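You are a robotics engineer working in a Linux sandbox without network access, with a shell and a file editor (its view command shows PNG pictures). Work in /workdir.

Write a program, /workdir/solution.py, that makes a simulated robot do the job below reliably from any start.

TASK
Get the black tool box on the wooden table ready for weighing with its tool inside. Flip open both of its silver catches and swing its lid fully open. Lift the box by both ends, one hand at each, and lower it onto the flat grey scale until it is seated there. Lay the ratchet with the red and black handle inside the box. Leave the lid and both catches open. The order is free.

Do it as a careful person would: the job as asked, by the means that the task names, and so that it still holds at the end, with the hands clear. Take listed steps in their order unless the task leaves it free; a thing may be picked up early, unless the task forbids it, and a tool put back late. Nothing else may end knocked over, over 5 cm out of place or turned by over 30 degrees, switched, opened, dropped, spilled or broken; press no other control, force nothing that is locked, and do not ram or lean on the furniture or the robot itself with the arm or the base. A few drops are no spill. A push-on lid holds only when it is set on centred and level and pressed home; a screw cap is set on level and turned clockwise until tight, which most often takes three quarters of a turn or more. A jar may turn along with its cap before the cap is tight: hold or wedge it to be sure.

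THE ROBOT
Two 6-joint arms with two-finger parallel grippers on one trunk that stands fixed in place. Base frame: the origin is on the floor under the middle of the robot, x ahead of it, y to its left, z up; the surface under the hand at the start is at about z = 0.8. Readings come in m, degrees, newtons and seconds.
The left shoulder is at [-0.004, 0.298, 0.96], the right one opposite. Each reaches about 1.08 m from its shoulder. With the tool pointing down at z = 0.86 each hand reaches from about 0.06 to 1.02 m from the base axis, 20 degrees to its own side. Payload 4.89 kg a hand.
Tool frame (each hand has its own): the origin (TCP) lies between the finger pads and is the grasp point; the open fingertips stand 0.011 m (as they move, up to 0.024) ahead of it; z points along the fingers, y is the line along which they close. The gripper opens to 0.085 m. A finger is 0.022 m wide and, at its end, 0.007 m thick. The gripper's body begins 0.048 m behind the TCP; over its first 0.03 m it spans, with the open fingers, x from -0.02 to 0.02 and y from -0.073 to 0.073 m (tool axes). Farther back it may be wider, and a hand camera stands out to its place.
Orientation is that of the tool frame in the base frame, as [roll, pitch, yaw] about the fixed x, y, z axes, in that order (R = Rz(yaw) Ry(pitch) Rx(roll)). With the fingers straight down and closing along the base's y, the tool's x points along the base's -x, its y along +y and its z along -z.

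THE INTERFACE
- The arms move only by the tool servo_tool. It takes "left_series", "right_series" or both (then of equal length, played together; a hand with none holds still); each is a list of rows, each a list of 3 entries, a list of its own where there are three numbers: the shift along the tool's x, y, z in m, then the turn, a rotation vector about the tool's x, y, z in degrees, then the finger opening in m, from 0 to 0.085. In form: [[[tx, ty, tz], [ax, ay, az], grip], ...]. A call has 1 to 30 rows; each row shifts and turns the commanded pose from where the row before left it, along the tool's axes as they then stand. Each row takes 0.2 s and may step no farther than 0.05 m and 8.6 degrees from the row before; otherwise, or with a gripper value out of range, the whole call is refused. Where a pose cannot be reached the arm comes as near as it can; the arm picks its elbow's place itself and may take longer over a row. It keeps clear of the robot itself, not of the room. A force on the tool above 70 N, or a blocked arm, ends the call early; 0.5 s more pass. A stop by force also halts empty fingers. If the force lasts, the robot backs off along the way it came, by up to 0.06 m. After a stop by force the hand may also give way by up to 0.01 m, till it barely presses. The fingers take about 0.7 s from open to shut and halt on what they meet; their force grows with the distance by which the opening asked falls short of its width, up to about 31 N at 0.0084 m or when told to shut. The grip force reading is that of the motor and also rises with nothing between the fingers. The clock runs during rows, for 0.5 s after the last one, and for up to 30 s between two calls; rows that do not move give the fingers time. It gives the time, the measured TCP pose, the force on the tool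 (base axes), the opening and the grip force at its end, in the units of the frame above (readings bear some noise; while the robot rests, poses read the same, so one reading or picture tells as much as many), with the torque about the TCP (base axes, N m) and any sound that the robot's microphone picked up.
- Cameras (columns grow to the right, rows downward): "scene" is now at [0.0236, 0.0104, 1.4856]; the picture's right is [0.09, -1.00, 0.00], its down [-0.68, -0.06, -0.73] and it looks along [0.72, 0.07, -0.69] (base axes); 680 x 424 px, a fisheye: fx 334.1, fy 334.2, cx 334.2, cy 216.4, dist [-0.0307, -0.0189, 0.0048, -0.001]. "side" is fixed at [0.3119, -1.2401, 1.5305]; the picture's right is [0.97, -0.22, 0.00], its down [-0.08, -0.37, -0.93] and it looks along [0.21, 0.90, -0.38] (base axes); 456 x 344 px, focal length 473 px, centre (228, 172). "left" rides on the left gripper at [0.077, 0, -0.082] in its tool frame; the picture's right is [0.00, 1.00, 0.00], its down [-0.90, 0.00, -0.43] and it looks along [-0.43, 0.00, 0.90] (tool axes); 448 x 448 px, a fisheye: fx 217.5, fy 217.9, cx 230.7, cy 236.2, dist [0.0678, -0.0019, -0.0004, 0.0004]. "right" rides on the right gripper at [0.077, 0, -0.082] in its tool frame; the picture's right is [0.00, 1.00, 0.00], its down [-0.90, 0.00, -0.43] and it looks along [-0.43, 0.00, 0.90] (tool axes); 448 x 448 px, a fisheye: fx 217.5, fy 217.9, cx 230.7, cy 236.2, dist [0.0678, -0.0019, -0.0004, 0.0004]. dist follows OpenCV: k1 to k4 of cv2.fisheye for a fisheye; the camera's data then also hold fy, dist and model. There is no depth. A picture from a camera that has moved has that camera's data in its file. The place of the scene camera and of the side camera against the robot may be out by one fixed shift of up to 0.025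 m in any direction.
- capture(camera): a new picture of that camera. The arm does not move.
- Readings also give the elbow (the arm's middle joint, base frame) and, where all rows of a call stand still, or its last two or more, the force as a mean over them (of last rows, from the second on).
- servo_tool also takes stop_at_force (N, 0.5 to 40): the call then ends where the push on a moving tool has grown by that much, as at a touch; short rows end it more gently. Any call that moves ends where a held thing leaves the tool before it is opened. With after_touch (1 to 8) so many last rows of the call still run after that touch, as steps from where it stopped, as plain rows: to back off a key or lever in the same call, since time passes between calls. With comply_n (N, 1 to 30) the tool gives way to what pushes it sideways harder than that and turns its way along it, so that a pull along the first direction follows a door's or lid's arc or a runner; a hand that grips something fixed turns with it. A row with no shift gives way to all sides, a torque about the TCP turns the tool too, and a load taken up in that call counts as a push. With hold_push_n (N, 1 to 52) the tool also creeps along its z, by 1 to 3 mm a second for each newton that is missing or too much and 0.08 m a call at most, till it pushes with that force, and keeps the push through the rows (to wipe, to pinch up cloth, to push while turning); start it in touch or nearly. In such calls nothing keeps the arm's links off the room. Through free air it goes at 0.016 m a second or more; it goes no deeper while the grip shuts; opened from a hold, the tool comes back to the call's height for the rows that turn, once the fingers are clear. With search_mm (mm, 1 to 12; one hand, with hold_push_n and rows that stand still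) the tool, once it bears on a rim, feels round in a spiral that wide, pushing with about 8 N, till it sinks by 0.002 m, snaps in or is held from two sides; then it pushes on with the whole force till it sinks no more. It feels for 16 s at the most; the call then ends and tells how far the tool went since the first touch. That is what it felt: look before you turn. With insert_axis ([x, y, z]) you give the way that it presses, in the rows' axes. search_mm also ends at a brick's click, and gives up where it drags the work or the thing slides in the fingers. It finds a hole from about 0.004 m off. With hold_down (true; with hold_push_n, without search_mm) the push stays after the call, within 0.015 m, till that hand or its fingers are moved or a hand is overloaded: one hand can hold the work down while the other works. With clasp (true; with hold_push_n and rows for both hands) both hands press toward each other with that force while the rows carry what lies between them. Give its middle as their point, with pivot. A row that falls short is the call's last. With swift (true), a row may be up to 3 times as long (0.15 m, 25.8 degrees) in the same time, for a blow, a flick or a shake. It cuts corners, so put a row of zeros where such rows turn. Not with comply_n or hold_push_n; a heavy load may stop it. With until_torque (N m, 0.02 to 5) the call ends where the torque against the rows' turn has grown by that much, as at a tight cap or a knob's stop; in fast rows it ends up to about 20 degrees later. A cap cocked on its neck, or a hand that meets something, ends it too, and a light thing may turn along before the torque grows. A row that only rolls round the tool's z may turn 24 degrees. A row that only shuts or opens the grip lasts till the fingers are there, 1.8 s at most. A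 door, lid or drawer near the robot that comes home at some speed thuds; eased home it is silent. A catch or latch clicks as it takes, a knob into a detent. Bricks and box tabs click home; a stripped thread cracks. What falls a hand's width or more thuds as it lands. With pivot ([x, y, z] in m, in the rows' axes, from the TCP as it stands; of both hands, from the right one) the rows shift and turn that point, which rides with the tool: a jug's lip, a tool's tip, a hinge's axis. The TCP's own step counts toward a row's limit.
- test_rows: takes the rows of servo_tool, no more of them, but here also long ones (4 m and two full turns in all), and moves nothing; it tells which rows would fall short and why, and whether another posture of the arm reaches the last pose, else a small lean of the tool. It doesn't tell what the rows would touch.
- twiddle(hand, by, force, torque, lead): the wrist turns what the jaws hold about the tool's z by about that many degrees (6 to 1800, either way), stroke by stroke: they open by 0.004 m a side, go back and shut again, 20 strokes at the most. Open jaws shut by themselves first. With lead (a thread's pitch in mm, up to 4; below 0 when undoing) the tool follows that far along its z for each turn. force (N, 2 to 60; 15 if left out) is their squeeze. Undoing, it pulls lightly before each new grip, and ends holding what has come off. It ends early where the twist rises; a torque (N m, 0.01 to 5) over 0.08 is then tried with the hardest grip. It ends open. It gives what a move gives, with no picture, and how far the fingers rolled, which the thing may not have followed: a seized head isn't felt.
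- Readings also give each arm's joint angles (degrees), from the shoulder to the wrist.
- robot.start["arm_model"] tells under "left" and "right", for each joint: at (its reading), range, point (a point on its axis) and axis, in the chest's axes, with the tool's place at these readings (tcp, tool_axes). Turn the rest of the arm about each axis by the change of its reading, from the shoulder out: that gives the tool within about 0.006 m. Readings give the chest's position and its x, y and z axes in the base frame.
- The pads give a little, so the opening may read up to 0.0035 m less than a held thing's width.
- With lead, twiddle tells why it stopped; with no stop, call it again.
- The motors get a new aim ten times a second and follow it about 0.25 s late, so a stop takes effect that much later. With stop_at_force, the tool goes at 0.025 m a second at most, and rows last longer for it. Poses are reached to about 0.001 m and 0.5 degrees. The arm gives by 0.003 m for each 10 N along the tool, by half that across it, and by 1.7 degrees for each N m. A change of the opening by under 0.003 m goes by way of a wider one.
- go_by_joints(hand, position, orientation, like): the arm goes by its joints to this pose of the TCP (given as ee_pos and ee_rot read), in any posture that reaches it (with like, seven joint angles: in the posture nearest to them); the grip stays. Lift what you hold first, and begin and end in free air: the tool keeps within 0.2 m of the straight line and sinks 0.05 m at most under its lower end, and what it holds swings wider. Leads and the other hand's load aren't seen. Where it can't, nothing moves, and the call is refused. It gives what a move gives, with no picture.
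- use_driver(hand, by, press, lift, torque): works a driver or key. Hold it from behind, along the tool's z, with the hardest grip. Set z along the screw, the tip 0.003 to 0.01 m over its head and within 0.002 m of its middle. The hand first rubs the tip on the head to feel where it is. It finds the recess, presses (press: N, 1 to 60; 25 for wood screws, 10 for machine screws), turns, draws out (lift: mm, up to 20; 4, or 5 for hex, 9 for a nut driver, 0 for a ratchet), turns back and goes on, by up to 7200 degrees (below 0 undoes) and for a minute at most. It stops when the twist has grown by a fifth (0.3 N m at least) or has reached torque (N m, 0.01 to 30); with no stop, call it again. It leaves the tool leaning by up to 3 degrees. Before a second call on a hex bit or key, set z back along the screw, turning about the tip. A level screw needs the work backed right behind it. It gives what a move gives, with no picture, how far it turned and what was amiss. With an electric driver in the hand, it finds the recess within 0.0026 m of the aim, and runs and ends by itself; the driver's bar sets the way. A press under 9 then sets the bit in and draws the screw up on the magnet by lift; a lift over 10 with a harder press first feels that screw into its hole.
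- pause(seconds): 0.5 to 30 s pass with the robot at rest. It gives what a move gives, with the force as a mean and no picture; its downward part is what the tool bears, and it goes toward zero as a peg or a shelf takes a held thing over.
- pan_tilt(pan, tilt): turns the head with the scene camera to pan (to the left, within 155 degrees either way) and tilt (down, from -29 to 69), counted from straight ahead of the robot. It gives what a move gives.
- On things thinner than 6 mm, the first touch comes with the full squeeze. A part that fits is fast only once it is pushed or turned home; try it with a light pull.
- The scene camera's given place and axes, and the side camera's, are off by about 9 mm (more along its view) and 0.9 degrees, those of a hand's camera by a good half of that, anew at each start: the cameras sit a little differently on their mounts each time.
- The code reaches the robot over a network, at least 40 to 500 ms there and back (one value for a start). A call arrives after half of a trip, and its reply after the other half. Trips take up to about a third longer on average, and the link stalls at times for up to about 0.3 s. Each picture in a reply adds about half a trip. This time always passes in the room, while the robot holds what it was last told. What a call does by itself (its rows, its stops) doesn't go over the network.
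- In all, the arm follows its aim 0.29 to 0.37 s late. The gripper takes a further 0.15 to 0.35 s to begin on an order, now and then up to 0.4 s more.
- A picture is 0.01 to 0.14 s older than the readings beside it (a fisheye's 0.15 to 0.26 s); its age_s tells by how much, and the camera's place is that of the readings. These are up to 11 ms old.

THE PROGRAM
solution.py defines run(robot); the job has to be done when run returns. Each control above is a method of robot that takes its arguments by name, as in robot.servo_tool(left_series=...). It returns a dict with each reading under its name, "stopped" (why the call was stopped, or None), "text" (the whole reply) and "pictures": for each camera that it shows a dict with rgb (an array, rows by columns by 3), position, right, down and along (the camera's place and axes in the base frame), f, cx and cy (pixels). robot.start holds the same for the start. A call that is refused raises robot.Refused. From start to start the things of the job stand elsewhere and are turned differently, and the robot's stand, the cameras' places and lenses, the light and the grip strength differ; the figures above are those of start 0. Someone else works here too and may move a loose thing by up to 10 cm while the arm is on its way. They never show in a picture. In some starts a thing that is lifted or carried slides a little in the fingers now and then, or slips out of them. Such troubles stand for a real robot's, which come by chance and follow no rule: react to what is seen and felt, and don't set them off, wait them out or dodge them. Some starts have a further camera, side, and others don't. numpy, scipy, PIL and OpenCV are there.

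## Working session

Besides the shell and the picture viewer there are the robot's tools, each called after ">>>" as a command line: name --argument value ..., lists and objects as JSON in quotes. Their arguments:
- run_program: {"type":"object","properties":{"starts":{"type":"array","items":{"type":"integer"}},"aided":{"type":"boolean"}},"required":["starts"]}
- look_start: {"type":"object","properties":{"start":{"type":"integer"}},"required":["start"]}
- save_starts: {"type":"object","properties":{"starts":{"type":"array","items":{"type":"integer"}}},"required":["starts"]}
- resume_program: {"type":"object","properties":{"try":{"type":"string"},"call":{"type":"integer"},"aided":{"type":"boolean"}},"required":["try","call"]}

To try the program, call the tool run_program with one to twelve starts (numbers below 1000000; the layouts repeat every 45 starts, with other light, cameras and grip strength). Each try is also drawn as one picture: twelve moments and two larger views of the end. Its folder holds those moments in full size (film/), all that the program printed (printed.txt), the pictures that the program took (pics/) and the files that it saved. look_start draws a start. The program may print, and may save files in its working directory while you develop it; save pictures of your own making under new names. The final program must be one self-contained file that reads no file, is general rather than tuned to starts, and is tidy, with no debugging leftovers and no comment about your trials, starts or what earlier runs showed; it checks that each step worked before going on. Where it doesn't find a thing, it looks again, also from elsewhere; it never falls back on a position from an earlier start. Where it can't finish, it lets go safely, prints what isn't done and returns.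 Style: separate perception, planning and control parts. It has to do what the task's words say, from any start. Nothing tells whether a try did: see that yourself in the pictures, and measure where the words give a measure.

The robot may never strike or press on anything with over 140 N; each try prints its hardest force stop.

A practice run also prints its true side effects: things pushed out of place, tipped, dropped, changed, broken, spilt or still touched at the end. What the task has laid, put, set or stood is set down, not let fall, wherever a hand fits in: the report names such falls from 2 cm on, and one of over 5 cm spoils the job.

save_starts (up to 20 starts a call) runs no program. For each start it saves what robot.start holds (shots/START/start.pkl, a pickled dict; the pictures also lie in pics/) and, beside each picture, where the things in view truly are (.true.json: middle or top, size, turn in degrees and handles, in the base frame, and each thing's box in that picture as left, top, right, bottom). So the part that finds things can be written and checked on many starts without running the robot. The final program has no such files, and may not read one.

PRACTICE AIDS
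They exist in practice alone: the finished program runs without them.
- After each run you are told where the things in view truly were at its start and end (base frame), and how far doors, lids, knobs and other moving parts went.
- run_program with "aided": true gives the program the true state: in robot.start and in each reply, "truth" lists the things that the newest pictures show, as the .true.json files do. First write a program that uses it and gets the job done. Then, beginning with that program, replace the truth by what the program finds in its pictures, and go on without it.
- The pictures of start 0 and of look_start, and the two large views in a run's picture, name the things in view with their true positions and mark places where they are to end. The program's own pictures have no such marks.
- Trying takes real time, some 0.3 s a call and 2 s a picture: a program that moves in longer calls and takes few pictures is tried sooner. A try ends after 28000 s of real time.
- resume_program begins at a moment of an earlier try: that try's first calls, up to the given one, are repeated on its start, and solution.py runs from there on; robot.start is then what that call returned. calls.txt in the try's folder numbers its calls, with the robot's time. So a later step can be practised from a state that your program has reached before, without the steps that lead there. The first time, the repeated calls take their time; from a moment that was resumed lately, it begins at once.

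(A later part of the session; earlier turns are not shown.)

```bash
cd /workdir; ls; wc -l src/*; cat build.sh; cat src/p0*
```

```text
build.sh
cam.py
dev.py
dev2.py
dev3.py
dev4.py
e1.py
exp_slide.py
explib.py
g1.py
g2.py
g3.py
g4.py
g5.py
lib.py
mkresume.py
mont.py
o1.txt
o2.txt
pics
replay.py
runs
shots
solution.py
src
start0
t1.py
t10.py
t11.py
t12.py
t13.py
t14.py
t15.py
t16.py
t17.py
t18.py
t19.py
t2.py
t20.py
t3.py
t4.py
t5.py
t6.py
t7.py
t8.py
t9.py
t_kin.py
tables.pkl
tr.py
   414 src/p0_common.py
   584 src/p1_perception.py
   701 src/p2_planning.py
   255 src/p3_control.py
   323 src/p4_job.py
  2277 total
#!/bin/bash
cd /workdir; cat src/p*.py > solution.py; for f in "$@"; do cat $f >> solution.py; done; python3 -c "import ast;ast.parse(open('solution.py').read())" && wc -l solution.py
"""Open a tool box, lay a ratchet in it and set it on a scale with both hands.

The file has five parts: shapes and geometry, perception, planning, control
and the job itself. Poses are 4 x 4 matrices in the base frame, lengths are
metres and angles are degrees unless a name or a comment says otherwise.
"""
import functools
import itertools
from dataclasses import dataclass, replace

import cv2
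import numpy as np
from scipy.spatial.transform import Rotation

# =============================================================================
# Shapes and geometry
# =============================================================================

HANDS = ("left", "right")
X, Y, Z = np.eye(3)

TABLE_Z = 0.8
TABLE_HALF = (0.65, 0.45)       # the fence runs along the table's +y edge
FENCE_GAP = 0.133               # from that edge to the fence's panels
POST_GAP = 0.110                # and to its posts
POSTS = (-0.45, 0.38)           # where these stand along the edge

# Box frame: origin under the middle of its floor, catches toward -x.
BOX_HALF = (0.1, 0.2)
BOX_RIM = 0.12
BOX_TOP = 0.163
BOX_WALL = 0.004
BOX_WEIGHT = 22.0
HINGE = np.array([0.102, 0.0, 0.121])
LID_OPEN = 105.0
LID_BAR = np.array([-0.128, 0.0, 0.141])
OPEN_BALANCE = 0.043            # x of the open box's centre of mass

# Scale frame: origin on the table under its middle.
SCALE_HALF = (0.085, 0.11)
SCALE_TOP = 0.018
TARE = np.array([0.055, -0.086, SCALE_TOP])
TARE_RADIUS = 0.010

# Ratchet frame: origin on the table under its middle, head toward +x.
RATCHET_HALF = (0.1, 0.017)
RATCHET_TOP = 0.032
RATCHET_GRIP = 0.035            # x of the place where it balances
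RATCHET_WEIGHT = 2.3

FULL_OPENING = 0.085
ROW_LENGTH = 0.045
ROW_TURN = 8.0


class Setback(Exception):
    """A step did not work out; the job looks again and goes on from there."""


class Stuck(Setback):
    """The lid is still held by a catch."""


def unit(v):
    v = np.asarray(v, float)
    return v / np.linalg.norm(v, axis=-1, keepdims=True)


def pose(place=(0.0, 0.0, 0.0), turn=np.eye(3)):
    """Poses from places (..., 3) and rotations (..., 3, 3)."""
    place, turn = np.asarray(place, float), np.asarray(turn, float)
    out = np.zeros(np.broadcast_shapes(place.shape[:-1], turn.shape[:-2]) + (4, 4))
    out[..., :3, :3], out[..., :3, 3], out[..., 3, 3] = turn, place, 1.0
    return out


def about(axis, angle):
    """Rotations by one or many angles about an axis."""
    angle = np.radians(np.asarray(angle, float))
    turns = Rotation.from_rotvec(angle.reshape(-1, 1) * unit(axis)).as_matrix()
    return turns.reshape(angle.shape + (3, 3))


def aimed(z_axis, x_hint):
    """Rotations with the given z axis and their x axis nearest to the hint."""
    z_axis, x_hint = np.broadcast_arrays(unit(z_axis), np.asarray(x_hint, float))
    y_axis = unit(np.cross(z_axis, x_hint))
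    return np.stack([np.cross(y_axis, z_axis), y_axis, z_axis], -1)


def flat_pose(x, y, yaw, z=TABLE_Z):
    return pose(np.stack(np.broadcast_arrays(x, y, z), -1), about(Z, yaw))


def yaw_of(frame):
    return np.degrees(np.arctan2(frame[..., 1, 0], frame[..., 0, 0]))


def wrapped(angle):
    return (angle + 180.0) % 360.0 - 180.0


def inverse(frame):
    back = np.swapaxes(frame[..., :3, :3], -1, -2)
    return pose(-(back @ frame[..., :3, 3:])[..., 0], back)


def apply(frame, points):
    """Points (..., n, 3) or one point (3,), taken out of frames (..., 4, 4)."""
    points = np.asarray(points, float)
    if points.ndim == 1:
        return frame[..., :3, :3] @ points + frame[..., :3, 3]
    return points @ np.swapaxes(frame[..., :3, :3], -1, -2) + frame[..., None, :3, 3]


def shifted(frame, by):
    """The frame moved by a vector given in the axes of its parent."""
    return pose(frame[..., :3, 3] + by, frame[..., :3, :3])


def raised(tool, height):
    """The tool moved straight up or down to this height."""
    return shifted(tool, (height - tool[..., 2:3, 3]) * Z)


def backed(tool, by):
    """The tool drawn back along its fingers."""
    return shifted(tool, -by * tool[..., :3, 2])


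def apart(a, b):
    """Distance and angle between two poses."""
    turn = Rotation.from_matrix(a[:3, :3].T @ b[:3, :3]).magnitude()
    return np.linalg.norm(a[:3, 3] - b[:3, 3]), np.degrees(turn)


def between(a, b, shares):
    """Poses on the straight way from a to b."""
    shares = np.asarray(shares, float)[:, None]
    turn = Rotation.from_matrix(a[:3, :3].T @ b[:3, :3]).as_rotvec()
    return pose(a[:3, 3] + shares * (b[:3, 3] - a[:3, 3]),
                a[:3, :3] @ Rotation.from_rotvec(shares * turn).as_matrix())


def steps_between(a, b, length, angle):
    distance, turn = apart(a, b)
    return max(1, int(np.ceil(max(distance / length, turn / angle))))


def filled(waypoints, length=0.025, angle=8.0):
    """The waypoints with poses added so that no step is longer than given."""
    out = [waypoints[0][None]]
    for a, b in zip(waypoints, waypoints[1:]):
        count = steps_between(a, b, length, angle)
        out.append(between(a, b, np.arange(1, count + 1) / count))
    return np.concatenate(out)


def swung(angle):
    """What turns the shut lid to this angle, in the box frame."""
    turn = about(Y, angle)
    return pose(HINGE - turn @ HINGE, turn)


def lattice(xs, ys, z=0.0):
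    return np.stack(np.broadcast_arrays(*np.meshgrid(xs, ys), z), -1).reshape(-1, 3)


def patch(half, count):
    """Points that cover a level rectangle."""
    return lattice(np.linspace(-half[0], half[0], count[0]), np.linspace(-half[1], half[1], count[1]))


def border(half, count):
    """Points along the sides of a level rectangle."""
    points = patch(half, count)
    return points[(np.abs(points[:, :2]) > np.asarray(half) - 1e-9).any(1)]


@dataclass
class Block:
    """A cuboid: the pose of its middle and its half sizes."""
    frame: np.ndarray
    half: np.ndarray

    @classmethod
    def spanning(cls, xs, ys, zs):
        ends = np.array([xs, ys, zs], float)
        return cls(pose(ends.mean(1)), np.abs(ends[:, 1] - ends[:, 0]) / 2)

    def placed(self, frame):
        return Block(frame @ self.frame, self.half)

    def distance(self, points):
        """Signed distance of points from the surface."""
        over = np.abs(apply(inverse(self.frame), points)) - self.half
        x, y, z = over[..., 0], over[..., 1], over[..., 2]
        outside = np.sqrt(np.maximum(x, 0) ** 2 + np.maximum(y, 0) ** 2 + np.maximum(z, 0) ** 2)
        return outside + np.minimum(np.maximum(np.maximum(x, y), z), 0)

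    def hides(self, eye, points, inset=0.002):
        """Whether the block lies between the eye and each point."""
        into = inverse(self.frame)
        start = apply(into, eye)
        way = apply(into, points) - start + 1e-9
        half = np.maximum(self.half - inset, 1e-4)
        low, high = (-half - start) / way, (half - start) / way
        enter, leave = np.minimum(low, high).max(-1), np.maximum(low, high).min(-1)
        return (enter < leave) & (enter < 1) & (leave > 0)

    def surface_points(self, spacing=0.04):
        axes = [np.linspace(-h, h, max(2, int(np.ceil(2 * h / spacing)) + 1)) for h in self.half]
        grid = np.stack(np.meshgrid(*axes), -1).reshape(-1, 3)
        return apply(self.frame, grid[(np.abs(grid) > self.half - 1e-9).any(1)])


def slab(half, zs):
    return Block.spanning((-half[0], half[0]), (-half[1], half[1]), zs)


BODY = slab(BOX_HALF, (0.0, BOX_RIM))
LID = slab(BOX_HALF, (BOX_RIM, BOX_TOP))
SHUT_BOX = slab(BOX_HALF, (0.0, BOX_TOP))
FOOTPRINT = slab(BOX_HALF, (-1.0, 1.0))
LID_HANDLE = Block.spanning((-0.134, -0.1), (-0.05, 0.05), (0.135, 0.147))
SCALE = slab(SCALE_HALF, (0.0, SCALE_TOP))
RATCHET = slab(RATCHET_HALF, (0.0, RATCHET_TOP))


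def catch_block(side, is_open):
    ys, zs = ((0.11, 0.184), (0.07, 0.113)) if is_open else ((0.108, 0.139), (0.08, 0.153))
    return Block.spanning((-0.133, -0.1), side * np.array(ys), zs)


def wall_blocks():
    """The floor and the four walls of the box's body, by name."""
    (dx, dy), zs = BOX_HALF, (0.0, BOX_RIM)
    return {
        "floor": slab(BOX_HALF, (0.0, BOX_WALL)),
        "front": Block.spanning((-dx, BOX_WALL - dx), (-dy, dy), zs),
        "back": Block.spanning((dx - BOX_WALL, dx), (-dy, dy), zs),
        "end+1": Block.spanning((-dx, dx), (dy - BOX_WALL, dy), zs),
        "end-1": Block.spanning((-dx, dx), (-dy, BOX_WALL - dy), zs),
    }


def stays_off(boxes, block, frame, room):
    """For poses of the box, whether its footprint keeps this far from a thing on the table."""
    points = apply(inverse(boxes) @ frame, patch(block.half, (9, 9)))
    return FOOTPRINT.distance(points).min(-1) > room


@dataclass
class World:
    """What is known of the things: their poses and how far the job has come."""
    table: np.ndarray = None
    box: np.ndarray = None
    scale: np.ndarray = None
    ratchet: np.ndarray = None
    open_catches: frozenset = frozenset()
    lid: float = 0.0
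    ratchet_inside: bool = False
    on_scale: bool = False
    bare: object = None         # tells for points whether the table is bare there

    def opened(self):
        return replace(self, lid=LID_OPEN, open_catches=frozenset((1, -1)))

    def box_blocks(self, without=()):
        """The parts of the box by which things may bump, in the box frame."""
        parts = wall_blocks() if self.lid else {"body": BODY}
        parts["lid"] = LID.placed(swung(self.lid))
        parts["handle"] = LID_HANDLE.placed(swung(self.lid))
        for side in (1, -1):
            parts[f"catch{side:+d}"] = catch_block(side, side in self.open_catches)
        return [block for name, block in parts.items() if name not in without]

    def fence_blocks(self):
        if self.table is None:
            return []
        edge, zs = TABLE_HALF[1], (-0.8, 2.0)
        blocks = [Block.spanning((-3, 3), (edge + FENCE_GAP, 2), zs)]
        blocks += [Block.spanning((x - 0.05, x + 0.05), (edge + POST_GAP, 2), zs) for x in POSTS]
        return [block.placed(self.table) for block in blocks]

    def loose_blocks(self, without=()):
        """The scale and the ratchet, in the base frame."""
        things = (("scale", SCALE, self.scale), ("ratchet", RATCHET, self.ratchet))
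        return [block.placed(frame) for name, block, frame in things
                if frame is not None and name not in without]


def fingertip(opening):
    """How far the fingertips stand ahead of the TCP at this opening."""
    return np.sqrt(0.057 ** 2 - (opening / 2 - 0.006) ** 2) - 0.0328


def hand_spheres(opening):
    """Spheres (x, y, z, radius, room wanted) that fill a hand; its camera comes last."""
    half, tip = opening / 2, fingertip(opening)
    finger = [(x, half + 0.0035, tip - back, 0.004, 0.001)
              for x in (-0.007, 0.007) for back in (0.004, 0.019, 0.034)]
    finger += [(0.0, half + 0.012, tip - 0.038, 0.011, 0.002)]
    finger += [(x, half + 0.009, tip - 0.047, 0.008, 0.002) for x in (-0.012, 0.012)]
    finger += [(x, half + 0.023, tip - 0.054, 0.011, 0.003) for x in (-0.009, 0.009)]
    finger += [(0.0, 0.053 + 0.16 * half, -0.064 - 0.5 * half, 0.015, 0.004),
               (0.0, 0.018, -0.075, 0.023, 0.004)]
    spheres = finger + [(x, -y, z, radius, room) for x, y, z, radius, room in finger]
    spheres += [(0.0, 0.0, z, 0.041, 0.006) for z in (-0.115, -0.15, -0.195)]
    spheres += [(-0.038, 0.0, -0.093, 0.016, 0.002)]
    spheres += [(0.05, 0.0, -0.11, 0.02, 0.006), (0.082, 0.0, -0.093, 0.028, 0.006)]
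    return np.array(spheres)


class Arm:
    """Closed-form kinematics of one arm (elbow up, wrist unflipped) and its bulk."""

    LINK_RADII = np.array([0.06] * 3 + [0.052] * 4 + [0.062] * 3 + [0.044] * 6 + [0.045] * 6)
    LINK_ROOM = 0.01

    def __init__(self, hand, reading):
        model = reading["arm_model"][hand]
        points, axes = np.array(model["point"]), np.array(model["axis"])
        normal = unit(axes[1])

        def across(a, b):
            return np.linalg.norm(np.cross(b - a, normal))

        self.hand = hand
        self.side = 1 if hand == "left" else -1
        self.shoulder = points[0] + reading["chest position"]
        self.upper = across(points[1], points[3])
        self.fore = across(points[3], points[4])
        self.offset = abs((points[5] - points[0]) @ normal)
        self.wrist = (points[6] - points[5]) @ axes[5] * self.side
        self.tool = np.linalg.norm(model["tcp"] - points[5] - self.side * self.wrist * axes[5])
        self.limits = np.array(model["range"])[[0, 1, 3, 4, 5, 6]]
        self.limits[4] = (20.0, 160.0)

    def _plane(self, heading):
        zero = np.zeros_like(heading)
        return (np.stack([np.cos(heading), np.sin(heading), zero], -1),
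                np.stack([-np.sin(heading), np.cos(heading), zero], -1))

    def joints(self, tool):
        """Joint angles for tool poses, and the slack (m) left to reach and joint ends."""
        fingers = tool[..., :3, 2]
        centre = tool[..., :3, 3] - self.tool * fingers - self.shoulder
        radius = np.hypot(centre[..., 0], centre[..., 1])
        heading = np.arctan2(centre[..., 1], centre[..., 0])
        heading = heading + self.side * np.arcsin(np.minimum(self.offset / (radius + 1e-9), 1))
        ahead, normal = self._plane(heading)
        bend = np.arccos(np.clip(-self.side * (fingers * normal).sum(-1), -1, 1))
        pitch = np.arctan2(-(fingers * ahead).sum(-1), -fingers[..., 2])
        out = (centre * ahead).sum(-1) - self.wrist * np.cos(pitch)
        up = centre[..., 2] + self.wrist * np.sin(pitch)
        span = np.hypot(out, up)
        elbow = np.arccos(np.clip((span ** 2 - self.upper ** 2 - self.fore ** 2)
                                  / (2 * self.upper * self.fore), -1, 1))
        lean = np.arctan2(out, up) - np.arctan2(self.fore * np.sin(elbow),
                                                self.upper + self.fore * np.cos(elbow))
        axis = np.cos(pitch)[..., None] * ahead - np.sin(pitch)[..., None] * Z
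        roll = np.arctan2(-self.side * (axis * tool[..., :3, 1]).sum(-1),
                          -(axis * tool[..., :3, 0]).sum(-1))
        angles = np.degrees(np.stack(
            [-self.side * heading, lean, elbow, lean + elbow - pitch, bend, roll], -1))
        to_ends = np.minimum(angles - self.limits[:, 0], self.limits[:, 1] - angles).min(-1)
        slack = np.minimum(self.upper + self.fore - 0.008 - span, 0.003 * (to_ends - 5))
        return angles, np.minimum(slack, radius - self.offset - 0.04)

    def _skeleton(self, angles):
        q = np.radians(angles)
        ahead, normal = self._plane(-self.side * q[..., 0])
        q = q[..., None]
        lean, reach = q[..., 1, :], q[..., 1, :] + q[..., 2, :]
        pitch = reach - q[..., 3, :]
        elbow = self.shoulder + self.upper * (np.sin(lean) * ahead + np.cos(lean) * Z)
        wrist = elbow + self.fore * (np.sin(reach) * ahead + np.cos(reach) * Z)
        axis = np.cos(pitch) * ahead - np.sin(pitch) * Z
        inward = -self.side * normal
        fingers = (-np.sin(q[..., 4, :]) * (np.sin(pitch) * ahead + np.cos(pitch) * Z)
                   + np.cos(q[..., 4, :]) * inward)
        return elbow, wrist, inward, axis, fingers

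    def tool_pose(self, angles):
        _, wrist, inward, axis, fingers = self._skeleton(angles)
        roll = np.radians(angles[..., 5:6])
        x_axis = -np.cos(roll) * axis + self.side * np.sin(roll) * np.cross(fingers, axis)
        place = wrist + self.offset * inward + self.wrist * axis + self.tool * fingers
        return pose(place, aimed(fingers, x_axis))

    def spheres(self, tool, opening, angles=None):
        """Centres (..., n, 3), radii and wanted room of spheres that fill the arm."""
        if angles is None:
            angles = self.joints(tool)[0]
        elbow, wrist, inward, axis, fingers = self._skeleton(angles)
        root = self.shoulder + 0 * elbow
        corner = wrist + self.offset * inward
        links = [root - 0.1 * Z, root, root + 0.15 * inward]
        links += [root + 0.138 * inward + s * (elbow - root) for s in (0.2, 0.4, 0.6, 0.8)]
        links += [elbow + s * inward for s in (0.15, 0.08, 0.01)]
        links += [elbow + 0.007 * inward + s * (wrist - elbow) for s in (0.2, 0.38, 0.55, 0.7, 0.85, 1.07)]
        links += [wrist - 0.018 * inward, wrist + 0.055 * inward, corner - 0.015 * axis,
                  corner + 0.05 * axis, corner + self.wrist * axis - 0.02 * fingers,
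                  corner + self.wrist * axis + 0.02 * fingers]
        hand = hand_spheres(opening)
        centres = np.concatenate([np.stack(links, -2), apply(tool, hand[:, :3])], -2)
        room = np.concatenate([np.full(len(links), self.LINK_ROOM), hand[:, 4]])
        return centres, np.concatenate([self.LINK_RADII, hand[:, 3]]), room


def tool_of(reading, hand):
    turn = Rotation.from_euler("xyz", reading[hand + "_ee_rot"], degrees=True)
    return pose(reading[hand + "_ee_pos"], turn.as_matrix())
```

```bash
cd /workdir; cat src/p1*
```

```text
# =============================================================================
# Perception
# =============================================================================

CAMERAS = ("scene", "left", "right")
WOOD, GREY, DARK, RED, YELLOW, BRIGHTNESS = range(6)
USUAL_WOOD = (0.2, 0.3, 5.0)


def ramp(value, low, high):
    """0 at low and 1 at high, which may lie either way round."""
    return np.clip((value - low) / (high - low), 0.0, 1.0)


def colour_features(rgb):
    """Redness, yellowness and brightness, all as logarithms."""
    red, green, blue = np.moveaxis(np.log(np.asarray(rgb, np.float32) + 8), -1, 0)
    return red - green, green - blue, (red + green + blue) / 3


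class View:
    """One fisheye picture, with the robot masked out and its colours classed."""

    def __init__(self, camera, picture, bulk, usual_wood=USUAL_WOOD):
        axes = np.column_stack([picture["right"], picture["down"], picture["along"]])
        self.camera = camera
        self.stated = pose(picture["position"], Rotation.from_matrix(axes).as_matrix())
        self.eye = self.stated
        self.focal = np.array([picture["f"], picture.get("fy", picture["f"])])
        self.centre = np.array([picture["cx"], picture["cy"]])
        self.distortion = np.asarray(picture["dist"], float)
        self.rgb = np.asarray(picture["rgb"], np.float32)
        self.open = self._open_pixels(*bulk)
        features = colour_features(cv2.GaussianBlur(self.rgb, (0, 0), 0.7))
        self.wood = self._wood_colour(features, usual_wood)
        self.classes = self._classes(features)

    def _bent(self, angle):
        return angle * (1 + angle ** 2 * np.polyval(self.distortion[::-1], angle ** 2))

    def pixels(self, points, eye=None):
        local = apply(inverse(self.eye if eye is None else eye), points)
        across = np.hypot(local[..., 0], local[..., 1]) + 1e-12
        angle = np.arctan2(across, local[..., 2])
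        radius = np.where(angle < 1.4, self._bent(angle), 10.0)
        return self.centre + self.focal * local[..., :2] * (radius / across)[..., None]

    def rays(self, pixels):
        flat = (pixels - self.centre) / self.focal
        radius = np.linalg.norm(flat, axis=-1, keepdims=True) + 1e-12
        angles = np.linspace(0.0, 1.4, 200)
        angle = np.interp(radius, self._bent(angles), angles)
        return np.concatenate([np.sin(angle) * flat / radius, np.cos(angle)], -1) @ self.eye[:3, :3].T

    def _coarse_rays(self):
        rows, columns = self.rgb.shape[:2]
        return self.rays(np.stack(np.meshgrid(np.arange(1.5, columns, 4), np.arange(1.5, rows, 4)), -1))

    def _open_pixels(self, centres, radii):
        """1 where the picture shows the room, 0 on the robot and outside the lens."""
        ways = centres - self.eye[:3, 3]
        distances = np.linalg.norm(ways, axis=1)
        apart_enough = distances > radii + 0.025
        cones = np.arcsin((radii[apart_enough] + 0.009) / distances[apart_enough]) + 0.02
        covered = (self._coarse_rays() @ unit(ways[apart_enough]).T > np.cos(cones)).any(-1)
        if self.camera in HANDS:
            covered[int(self.centre[1] + 0.6 * self.focal[1]) // 4:] = True
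        covered = cv2.resize(covered.astype(np.uint8), self.rgb.shape[1::-1], interpolation=cv2.INTER_NEAREST)
        unlit = (cv2.blur(self.rgb, (5, 5)).max(-1) < 4).astype(np.uint8)
        regions = cv2.connectedComponents(unlit)[1]
        corners = regions[[0, 0, -1, -1], [0, -1, 0, -1]]
        outside = cv2.dilate(np.isin(regions, corners[corners > 0]).astype(np.uint8), np.ones((15, 15)))
        return ((covered | outside) == 0).astype(np.float32)

    def _wood_colour(self, features, usual):
        """The most common of the colours that may be the table's."""
        redness, yellowness, brightness = features
        likely = ((self.open > 0) & (np.abs(redness - 0.21) < 0.2)
                  & (np.abs(yellowness - 0.32) < 0.2) & (brightness > 4.2))
        samples = np.stack([redness[likely], yellowness[likely], brightness[likely]], -1)
        counts, *bins = np.histogram2d(samples[:, 0], samples[:, 1], 20, [(0.01, 0.41), (0.12, 0.52)])
        peak = np.unravel_index(cv2.blur(counts, (3, 3)).argmax(), counts.shape)
        near = np.abs(samples[:, :2] - [bins[0][peak[0]], bins[1][peak[1]]] - 0.01).max(1) < 0.06
        return np.median(samples[near], 0) if near.sum() > 4000 else usual

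    def _classes(self, features):
        redness, yellowness, brightness = (own - base for own, base in zip(features, self.wood))
        warmth = redness + yellowness
        lit = ramp(brightness, -0.95, -0.65)
        neutral = ramp(warmth, -0.14, -0.26) * ramp(warmth, -0.72, -0.6)
        red = ramp(redness, 0.2, 0.45) * ramp(yellowness, 0.15, 0.0)
        wood = ramp(warmth, -0.26, -0.14) * ramp(redness, 0.25, 0.15) * ramp(yellowness, 0.35, 0.2)
        return np.stack([wood * lit, neutral * lit, (1 - lit) * (1 - red) * ramp(yellowness, 0.6, 0.3),
                         red, ramp(yellowness, 0.4, 0.8), brightness], -1).astype(np.float32)

    @staticmethod
    def sample(image, pixels):
        """Values of an image between its pixels; 0 outside it."""
        flat = pixels.reshape(-1, 2).astype(np.float32)
        padded = np.pad(flat, ((0, -len(flat) % 1024 + 1024), (0, 0))).reshape(-1, 1024, 2)
        values = cv2.remap(image, padded, None, cv2.INTER_LINEAR)
        return values.reshape(-1, *image.shape[2:])[:len(flat)].reshape(pixels.shape[:-1] + image.shape[2:])

    def sees(self, points, blocks=()):
        seen = self.sample(self.open, self.pixels(points)) > 0.99
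        for block in blocks:
            seen &= ~block.hides(self.eye[:3, 3], points)
        return seen

    def classes_at(self, points):
        return self.sample(self.classes, self.pixels(points))


class Chart:
    """The colour classes of some views, drawn onto a square of one level plane."""

    def __init__(self, views, middle, z, reach, cell, blocks=()):
        ticks = np.arange(-reach, reach + cell / 2, cell)
        self.corner, self.cell, self.size = np.asarray(middle[:2]) - reach, cell, len(ticks)
        self.points = lattice(middle[0] + ticks, middle[1] + ticks, z)
        total, weights = 0.0, 1e-9
        for view in views:
            distance = np.linalg.norm(self.points - view.eye[:3, 3], axis=1)
            weight = view.sees(self.points, blocks) * (view.focal[0] / distance) ** 2
            total, weights = total + weight[:, None] * view.classes_at(self.points), weights + weight
        self.classes = (total / weights[:, None]).astype(np.float32)
        self.seen = weights > 1e-6

    def cells(self, points):
        index = np.clip(np.rint((points[..., :2] - self.corner) / self.cell).astype(int), 0, self.size - 1)
        return index[..., 1] * self.size + index[..., 0]

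    def filtered(self, values, operation, width):
        """One value a cell, put through a morphological filter with a disc of this width."""
        disc = cv2.getStructuringElement(cv2.MORPH_ELLIPSE, (int(width / self.cell) | 1,) * 2)
        return cv2.morphologyEx(values.reshape(self.size, -1).astype(np.float32), operation, disc).ravel()

    def mean(self, values, frames, points):
        """The mean of one value a cell under points that ride with each frame."""
        return values[self.cells(apply(frames, points))].mean(-1)


def best_fits(rate, places, yaws, step, count=1):
    """The best rated (rating, x, y, yaw) on a grid, each refined and apart from the others."""
    grid = np.array([(x, y, yaw) for x, y in places[:, :2] for yaw in yaws], float)
    ratings = np.concatenate([rate(flat_pose(*part.T)) for part in np.array_split(grid, len(grid) // 4000 + 1)])
    steps = np.array([step, step, yaws[1] - yaws[0]])
    around = np.array(list(itertools.product((0, -0.5, 0.5, -1, 1), repeat=3)))
    found = []
    for _ in range(count):
        best = grid[ratings.argmax()]
        ratings[(np.abs(grid - best) < 2.5 * steps).all(1)] = -np.inf
        for shrink in (1, 0.5, 0.25, 0.12):
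            trials = best + around * steps * shrink
            rated = rate(flat_pose(*trials.T))
            best = trials[rated > rated.max() - 1e-4].mean(0)
        found.append((rated.max(), *best))
    return sorted(found, reverse=True)


def find_table(views):
    """The rectangle that holds the most wood, turned so that the fence is at its +y."""
    chart = Chart(views, (0.7, 0.0), TABLE_Z, 1.8, 0.015)
    wood = chart.classes[:, WOOD] - 0.3 * chart.seen
    inside, outside = patch(np.subtract(TABLE_HALF, 0.02), (14, 10)), border(np.add(TABLE_HALF, 0.04), (14, 10))
    places = lattice(np.arange(0.3, 1.3, 0.05), np.arange(-1.2, 1.21, 0.05))
    rating, x, y, yaw = best_fits(lambda at: chart.mean(wood, at, inside) - 0.5 * chart.mean(wood, at, outside),
                                  places, np.arange(0, 180, 10), 0.05)[0]
    if rating < 0.15:
        return None
    frames = flat_pose(x, y, [yaw, yaw + 180])
    beyond = patch((TABLE_HALF[0], 0.05), (14, 3)) + (TABLE_HALF[1] + 0.1) * Y
    return frames[chart.mean(chart.classes[:, YELLOW], frames, beyond).argmax()]


def on_table(table, points, inset=0.0):
    return (np.abs(apply(inverse(table), points)[..., :2]) < np.subtract(TABLE_HALF, inset)).all(-1)


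def table_places(table, inset, step):
    return apply(table, lattice(*[np.arange(inset - half, half - inset, step) for half in TABLE_HALF]))


def box_guesses(views, table, height):
    """Poses at which a block of the box's size would hide the most of the table."""
    layers = []
    for z in (0.0, height / 2, height):
        chart = Chart(views[:1], table[:3, 3], TABLE_Z + z, 0.8, 0.01)
        evidence = 0.0
        for view in views:
            eye, classes = view.eye[:3, 3], view.classes_at(chart.points)
            behind = eye + (chart.points - eye) * (eye[2] - TABLE_Z) / (eye[2] - TABLE_Z - z)
            boxlike = (classes[:, DARK] + (z == height) * classes[:, GREY]) * on_table(table, behind)
            evidence = evidence + view.sees(chart.points) * (boxlike - 2 * classes[:, [WOOD, YELLOW]].sum(1))
        layers.append(evidence)
    evidence, inside = np.mean(layers, 0), patch(np.subtract(BOX_HALF, 0.005), (7, 13))
    fits = best_fits(lambda at: chart.mean(evidence, at, inside),
                     table_places(table, 0.09, 0.025), np.arange(0, 180, 10), 0.025, count=3)
    return [flat_pose(*fit[1:]) for fit in fits]


def handle_evidence(views, box):
    """Above 0 where the lid's bar shows as a thin line at the front, below 0 where it is missing."""
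    points = apply(box, LID_BAR + np.linspace(-0.03, 0.03, 13)[:, None] * Y)
    contrasts = []
    for view in views:
        seen = view.sees(points, [SHUT_BOX.placed(box)])
        if seen.mean() > 0.6:
            across = unit(np.cross(box[:3, 1], points[6] - view.eye[:3, 3]))
            strip = points[seen, None] + np.linspace(-0.016, 0.016, 33)[:, None] * across
            profile = np.log(np.median(view.sample(view.rgb, view.pixels(strip)), 0) + 20)
            rises = (profile[7:-7] - profile[:-14]) * (profile[7:-7] - profile[14:])
            contrasts.append(np.sqrt(max(rises.sum(1).max(), 0.0)))
    return np.mean(contrasts) - 0.45 if contrasts else 0.0


def facing_like(frame, other):
    """The frame, or the frame turned half round, whichever heads more like the other."""
    return frame if frame[:3, 0] @ other[:3, 0] > 0 else frame @ pose(turn=about(Z, 180))


def find_scale(views, table, hiding, near=None):
    """The grey rectangle, turned so that its dark button lies where it belongs.

    Given an earlier pose, the scale is taken to have stayed there as far as it is hidden.
    """
    middle, reach, cell = (table[:3, 3], 0.85, 0.005) if near is None else (near[:3, 3], 0.3, 0.003)
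    chart = Chart(views, middle, TABLE_Z + 0.8 * SCALE_TOP, reach, cell, hiding)
    grey = chart.classes[:, GREY] * on_table(table, chart.points) - chart.classes[:, WOOD]
    credit = 0.0 if near is None else 0.6 * ~chart.seen
    within, without = grey + credit, grey - credit
    inside, rim = patch(np.subtract(SCALE_HALF, 0.015), (6, 8)), border(np.subtract(SCALE_HALF, 0.004), (9, 11))
    outside = border(np.add(SCALE_HALF, 0.006), (9, 11))

    def rate(at):
        rating = (2 * chart.mean(within, at, inside) + chart.mean(within, at, rim)
                  - chart.mean(without, at, outside)) / 4
        if near is None:
            return rating
        return rating - 0.8 * np.linalg.norm(at[:, :3, 3] - middle, axis=1) - 0.1 * np.abs(at[:, :3, 0] @ near[:3, 1])

    if near is not None:
        places, yaws = apply(near, patch((0.14, 0.14), (15, 15))), yaw_of(near) + np.arange(-90, 90, 10)
        rating, x, y, yaw = best_fits(rate, places, yaws, 0.02, count=3)[0]
        return flat_pose(x, y, yaw) if rating > 0.35 else None
    rating, x, y, yaw = best_fits(rate, table_places(table, 0.06, 0.02), np.arange(0, 180, 10), 0.02)[0]
    if rating < 0.6:
        return None
    frames = flat_pose(x, y, [yaw, yaw + 180])
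    spot = TARE + patch((0.012, 0.012), (7, 7))
    brightness = chart.classes[chart.cells(apply(frames, spot)), BRIGHTNESS]
    return frames[(np.median(brightness, 1) - np.sort(brightness, 1)[:, :4].mean(1)).argmax()]


def find_ratchet(views, middle, reach, floor, allowed, blocks):
    """The red cap and collar with black between them and a thin metal shaft beyond.

    Gives a rating and the pose. allowed tells for points whether the ratchet may lie there.
    As far as the cap is hidden, the shaft has to stand in for it.
    """
    chart = Chart(views, middle, floor + 0.013, reach, 0.002 if reach < 0.4 else 0.003, blocks)
    red, wood, brightness = chart.classes[:, [RED, WOOD, BRIGHTNESS]].T
    red = red * allowed(chart.points)
    gleam = chart.filtered(chart.filtered(brightness, cv2.MORPH_TOPHAT, 0.026) * chart.seen, cv2.MORPH_DILATE, 0.008)
    metal = np.maximum(ramp(gleam, 0.25, 0.7), chart.filtered(wood, cv2.MORPH_BLACKHAT, 0.04)) * chart.seen
    cap, collar = patch((0.006, 0.012), (4, 7)) - 0.090 * X, patch((0.011, 0.010), (6, 6)) - 0.004 * X
    grip, shaft = (patch((0.027, 0.005), (8, 3)) + x * X for x in (-0.05, 0.042))
    flanks = patch((0.027, 0.013), (8, 9)) - 0.05 * X

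    def rate(at):
        steel = chart.mean(metal - red, at, shaft)
        stand_in = 0.7 * chart.mean(~chart.seen, at, cap) * ramp(steel, 0.2, 0.6)
        ends = np.sqrt((chart.mean(red, at, cap) + stand_in) * chart.mean(red, at, collar))
        astray = 0.4 * chart.mean(red + wood, at, grip) + stand_in * chart.mean(wood, at, flanks)
        return ends * (1 + 0.5 * steel) - astray

    reddest = np.argsort(-red)[:600]
    places = np.unique(np.round(chart.points[reddest[red[reddest] > 0.3]] / 0.009), axis=0) * 0.009
    if not len(places):
        return 0.0, None
    rating, x, y, yaw = best_fits(rate, places, np.arange(0, 360, 6), 0.009, count=2)[0]
    found = flat_pose(x, y, yaw, floor)
    # The bounds of the colours lie on top of the handle, above the charted plane.
< truncated lines 286-291 >
...edges of its top.

    Gives the points, the edges' directions, ways into the face that is seen
    and whether each point lies on the outline.
    """
    local = apply(inverse(block.frame), eye)
    rows = []
    for along, (first, second) in enumerate(((2, 1), (2, 0), (0, 1))):
        for signs in itertools.product((1, -1), repeat=2):
            facing = [sign * local[axis] > block.half[axis] for sign, axis in zip(signs, (first, second))]
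            outline = facing[0] != facing[1]
            if not (outline or creases and all(facing) and first == 2):
                continue
            normals = [sign * np.eye(3)[axis] for sign, axis in zip(signs, (first, second))]
            inward = -normals[0] - normals[1] if outline else -normals[1]
            length = block.half[along] - spacing / 2
            for place in np.linspace(-length, length, int(2 * length / spacing) + 1 if length > 0 else 0):
                rows.append([*((normals[0] + normals[1]) * block.half + place * np.eye(3)[along]),
                             *np.eye(3)[along], *inward, outline])
    rows, turn = np.reshape(rows, (-1, 10)), block.frame[:3, :3].T
    return apply(block.frame, rows[:, :3]), rows[:, 3:6] @ turn, rows[:, 6:9] @ turn, rows[:, 9] > 0


@dataclass
class Edges:
    """Where one view shows the edges of one thing."""
    view: View
    thing: str
    points: np.ndarray          # in the thing's frame
    normals: np.ndarray         # in the picture
    pixels: np.ndarray
    spread: np.ndarray          # px
    sought: int                 # how many points could have shown an edge


def find_edges(view, thing, frame, parts, hiding, reach):
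    """Looks across each expected edge, up to reach (m) away, for the real one."""
    eye = apply(inverse(frame), view.eye[:3, 3])
    found = [edge_samples(part, eye, 0.04 if thing == "table" else 0.015, part is SHUT_BOX) for part in parts]
    points, along, inward, outline = (np.concatenate(column) for column in zip(*found))
    keep = view.sees(apply(frame, points), hiding)
    if thing == "table":
        keep &= points[:, 2] > -0.001
    points, along, inward, outline = points[keep], along[keep], inward[keep], outline[keep]
    middle, ahead, within = (view.pixels(apply(frame, points + 0.002 * way)) for way in (0, along, inward))
    tangents = unit(ahead - middle)
    normals = tangents[:, ::-1] * (1, -1)
    normals *= -np.sign(((within - middle) * normals).sum(1, keepdims=True))
    zoom = view.focal[0] / np.linalg.norm(points - eye, axis=1)
    window = np.clip(reach * zoom, 2.0, 30.0)[:, None]
    offsets = np.arange(-34.0, 34.1, 0.5)
    scan = middle[:, None] + offsets[:, None] * normals[:, None]
    colours = np.mean([view.sample(view.rgb, scan + s * tangents[:, None]) for s in (-1.5, 0, 1.5)], 0)
    classes, clear = view.sample(view.classes, scan), view.sample(view.open, scan) > 0.99
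    own = classes[..., WOOD] if thing == "table" else classes[..., DARK] + classes[..., GREY]
    own = np.where(outline[:, None], own, classes[..., BRIGHTNESS] / 0.6)
    slope = np.linalg.norm(colours[:, 9:-7] - colours[:, 7:-9], axis=-1)
    strength = slope * ramp(own[:, 3:-13] - own[:, 13:-3], 0.3, 0.7) * clear[:, 3:-13] * clear[:, 13:-3]
    strength *= ramp(np.abs(offsets[8:-8]) / window, 1.0, 0.8) * (1 - 0.015 * np.abs(offsets[8:-8]))
    around = np.clip(strength.argmax(1)[:, None] + np.arange(-2, 3), 0, slope.shape[1] - 1)
    weights = np.take_along_axis(slope, around, 1) ** 2 + 1e-9
    offset = (offsets[8:-8][around] * weights).sum(1) / weights.sum(1)
    good = strength.max(1, initial=0) > 5
    by_wood = classes[:, np.abs(offsets) < 4, WOOD].max(1, initial=0) > 0.5
    return Edges(view, thing, points[good], normals[good], (middle + offset[:, None] * normals)[good],
                 np.hypot(1.3, 0.002 * zoom[good]), (good | by_wood).sum())


class Tracker:
    """Poses of the table and the box and the cameras' mounting errors, estimated together.

    Each picture's edges update one Gaussian estimate, so views from different
    hand poses calibrate the cameras as the job goes on.
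    """

    SLOTS = {"table": slice(0, 3), "box": slice(3, 6),
             "scene": slice(6, 12), "left": slice(12, 18), "right": slice(18, 24)}
    UNKNOWN = (0.03, 0.03, 5.0)
    MOUNTS = {"scene": [0.014] * 3 + [0.8] * 3, "left": [0.004] * 3 + [0.45] * 3, "right": [0.004] * 3 + [0.45] * 3}

    def __init__(self):
        self.state = np.zeros(24)
        self.covariance = np.diag(np.concatenate([self.UNKNOWN, self.UNKNOWN, *self.MOUNTS.values()]) ** 2)

    def copy(self):
        twin = Tracker()
        twin.state, twin.covariance = self.state.copy(), self.covariance.copy()
        return twin

    def loosen(self, name, spread):
        slot = self.SLOTS[name]
        self.covariance[slot, slot] += np.diag(np.square(spread))

    def put(self, thing, frame):
        self.state[self.SLOTS[thing]] = (*frame[:2, 3], yaw_of(frame))
        self.loosen(thing, self.UNKNOWN)

    def frame(self, thing, z=TABLE_Z, state=None):
        return flat_pose(*(self.state if state is None else state)[self.SLOTS[thing]], z)

    def eye(self, view, state=None):
        error = (self.state if state is None else state)[self.SLOTS[view.camera]]
        return view.stated @ pose(error[:3], Rotation.from_rotvec(error[3:], degrees=True).as_matrix())

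    def box_spread(self):
        """How far off the ends of the box may be."""
        variances = np.diag(self.covariance)[self.SLOTS["box"]]
        return np.sqrt(variances[:2].max() + variances[2] * np.radians(BOX_HALF[1]) ** 2)

    def _misses(self, edges, z, state):
        frame = self.frame(edges.thing, z if edges.thing == "box" else TABLE_Z, state)
        pixels = edges.view.pixels(apply(frame, edges.points), self.eye(edges.view, state))
        return ((pixels - edges.pixels) * edges.normals).sum(1)

    def _all_edges(self, views, world, z, reach):
        top = slab(TABLE_HALF, (-0.03, 0.0))
        parts = [] if world.box is None else [BODY, LID.placed(swung(world.lid))] if world.lid else [SHUT_BOX]
        box = self.frame("box", z)
        hiding = [part.placed(box) for part in parts]
        for view in views:
            view.eye = self.eye(view)
            yield find_edges(view, "table", self.frame("table"), [top], hiding, reach)
            if parts:
                yield find_edges(view, "box", box, parts, hiding, reach)

    def update(self, views, world, reaches):
        """Fits the edges in the views; gives how many of the box's were met, and their share."""
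        z = TABLE_Z if world.box is None else world.box[2, 3]
        prior, firmness = self.state.copy(), np.linalg.inv(self.covariance)
        for reach in reaches:
            found = list(self._all_edges(views, world, z, reach))
            slopes = [self._slopes(edges, z) for edges in found]
            misses = np.concatenate([self._misses(edges, z, self.state) for edges in found])
            slopes, spread = np.concatenate(slopes), np.concatenate([edges.spread for edges in found])
            step = np.zeros_like(prior)
            for tolerance in np.geomspace(max(reach * 200, 1.0), max(reach * 60, 0.7), 5):
                weights = 1 / (1 + ((misses + slopes @ step) / tolerance) ** 2) / spread ** 2
                information = firmness + slopes.T @ (weights[:, None] * slopes)
                step = np.linalg.solve(information, firmness @ (prior - self.state) - slopes.T @ (weights * misses))
            self.state = self.state + step
        self.covariance = np.linalg.inv(information)
        for view in views:
            view.eye = self.eye(view)
        boxes = [edges for edges in found if edges.thing == "box"]
        met = sum((np.abs(self._misses(edges, z, self.state)) < edges.spread).sum() for edges in boxes)
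        return met, met / max(1, sum(edges.sought for edges in boxes))

    def _slopes(self, edges, z):
        slopes = np.zeros((len(edges.points), len(self.state)))
        misses = self._misses(edges, z, self.state)
        for index in np.r_[self.SLOTS[edges.thing], self.SLOTS[edges.view.camera]]:
            nudged = self.state.copy()
            nudged[index] += 1e-4
            slopes[:, index] = (self._misses(edges, z, nudged) - misses) / 1e-4
        return slopes


class Eyes:
    """Takes pictures and keeps the world's poses up to date with them."""

    def __init__(self, robot, world):
        self.robot, self.world = robot, world
        self.tracker = Tracker()
        self.woods = dict.fromkeys(CAMERAS, USUAL_WOOD)

    def views(self, cameras, bulk, pictures=None):
        out = []
        for camera in cameras:
            picture = (pictures or self.robot.capture(camera=camera)["pictures"])[camera]
            view = View(camera, picture, bulk, self.woods[camera])
            view.eye, self.woods[camera] = self.tracker.eye(view), view.wood
            out.append(view)
        return out

    def head_turned(self):
        self.tracker.loosen("scene", [0.005] * 3 + [0.1] * 3)

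    def box_touched(self):
        self.tracker.loosen("box", (0.002, 0.002, 0.5))

    def box_carried(self, goal):
        self.tracker.put("box", goal)
        self._adopt(self.tracker, goal[2, 3])

    def _adopt(self, tracker, z=None, views=()):
        world, self.tracker = self.world, tracker
        world.table = tracker.frame("table")
        if z is not None:
            box = tracker.frame("box", z)
            if world.ratchet_inside:
                world.ratchet = box @ inverse(world.box) @ world.ratchet
            world.box = box
        for view in views:
            view.eye = tracker.eye(view)

    def search_table(self, views):
        table = find_table(views)
        if table is None:
            return False
        self.tracker.put("table", table)
        self.tracker.update(views, World(), (0.07, 0.04, 0.02, 0.01))
        self._adopt(self.tracker)
        return True

    def search_box(self, views):
        """Finds the box anywhere on the table, and whether its lid is open."""
        world, best = self.world, (50, None, None)
        lids = (0.0, LID_OPEN) if len(world.open_catches) == 2 else (0.0,)
        guesses = box_guesses(views, world.table, BOX_RIM if world.lid else BOX_TOP)
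        if world.box is not None:
            guesses = [facing_like(guess, world.box) for guess in guesses] + [world.box]
        for guess, lid in itertools.product(guesses, lids):
            seated = world.scale is not None and not stays_off(guess, SCALE, world.scale, 0.0)
            trial = replace(world, box=raised(guess, TABLE_Z + seated * SCALE_TOP), lid=lid)
            tracker = self.tracker.copy()
            tracker.put("box", guess)
            met, share = tracker.update(views, trial, (0.04, 0.025, 0.012, 0.006))
            if share > 0.4 and met > best[0]:
                best = met, tracker, trial
        if best[1] is None:
            return False
        world.lid = best[2].lid
        self._adopt(best[1], best[2].box[2, 3], views)
        return True

    def follow_box(self, views):
        """Refines the box's pose; tells whether the box is about where it was."""
        moved, stayed = self.tracker.copy(), self.tracker.copy()
        moved.loosen("box", (0.01, 0.01, 2.0))
        met, share = moved.update(views, self.world, (0.025, 0.012, 0.006))
        if met < 15 or share < 0.4:
            return False
        distance, turn = apart(moved.frame("box"), self.tracker.frame("box"))
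        is_near = distance + 0.002 * turn < 0.003 + 2 * self.tracker.box_spread()
        fits_as_well = stayed.update(views, self.world, (0.02, 0.01, 0.006, 0.004))[0] > 0.8 * met
        self._adopt(stayed if is_near or fits_as_well else moved, self.world.box[2, 3], views)
        return True

    def tell_front(self, views):
        """Turns the box's frame so that the handle is at its front; tells whether that is clear."""
        turned = self.world.box @ pose(turn=about(Z, 180))
        lead = handle_evidence(views, self.world.box) - handle_evidence(views, turned)
        if lead < 0:
            self.tracker.state[Tracker.SLOTS["box"]][2] += 180
            self._adopt(self.tracker, self.world.box[2, 3])
        return abs(lead) > 0.3

    def _hiding(self, box=None):
        return [block.placed(self.world.box if box is None else box) for block in self.world.box_blocks()]

    def search_scale(self, views, box=None):
        """Finds the scale; one that is partly hidden keeps its pose unless wood shows in its place."""
        world = self.world
        hiding = [Block(block.frame, block.half + 0.01) for block in self._hiding(box)]
        if world.scale is not None:
            chart = Chart(views, world.scale[:3, 3], TABLE_Z + SCALE_TOP, 0.15, 0.004, hiding)
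            top = patch(np.subtract(SCALE_HALF, 0.012), (12, 16))
            lit_wood = chart.classes[:, WOOD] * ramp(chart.classes[:, BRIGHTNESS], -0.55, -0.35)
            seen, bare = (chart.mean(values, world.scale, top) for values in (chart.seen, lit_wood))
            if seen < 0.85 and bare < 0.05:
                return True
        scale = find_scale(views, world.table, hiding, world.scale)
        if scale is not None:
            world.scale = scale
        return scale is not None

    def search_ratchet(self, views, near=None):
        """Finds the ratchet on the table, on the scale or in the open box."""
        world, hiding = self.world, self._hiding()
        within = FOOTPRINT.placed(world.box)
        middle, reach = (world.table[:3, 3], 0.8) if near is None else (near[:3, 3], 0.24)

        def outside(points):
            return on_table(world.table, points, -0.03) & (within.distance(points) > 0)

        rating, found = find_ratchet(views, middle, reach, TABLE_Z, outside, hiding)
        if rating > 0.3 and SCALE.placed(world.scale).distance(apply(found, (RATCHET_GRIP, 0.0, 0.009))) < 0:
            rating, found = find_ratchet(views, found[:3, 3], 0.24, TABLE_Z + SCALE_TOP, outside, hiding)
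        fits = [(rating, found, False)]
        if world.lid:
            fits.append((*find_ratchet(views, world.box[:3, 3], 0.24, world.box[2, 3] + BOX_WALL,
                                       lambda at: within.distance(at) < 0, hiding), True))
        rating, found, inside = max(fits, key=lambda fit: fit[0])
        if rating > 0.3:
            world.ratchet, world.ratchet_inside = found, inside
        return rating > 0.3

    def chart_bare_wood(self, views):
        chart = Chart(views, self.world.table[:3, 3], TABLE_Z, 0.85, 0.01, self._hiding())
        beneath = slab(np.add(BOX_HALF, 0.035), (-1, 1)).placed(self.world.box).distance(chart.points) < 0
        earlier = False if self.world.bare is None else self.world.bare(chart.points)
        wood = np.where(chart.seen, chart.classes[:, WOOD] > 0.4, earlier)
        bare = (wood | beneath) & on_table(self.world.table, chart.points)
        self.world.bare = lambda points: bare[chart.cells(points)]
```

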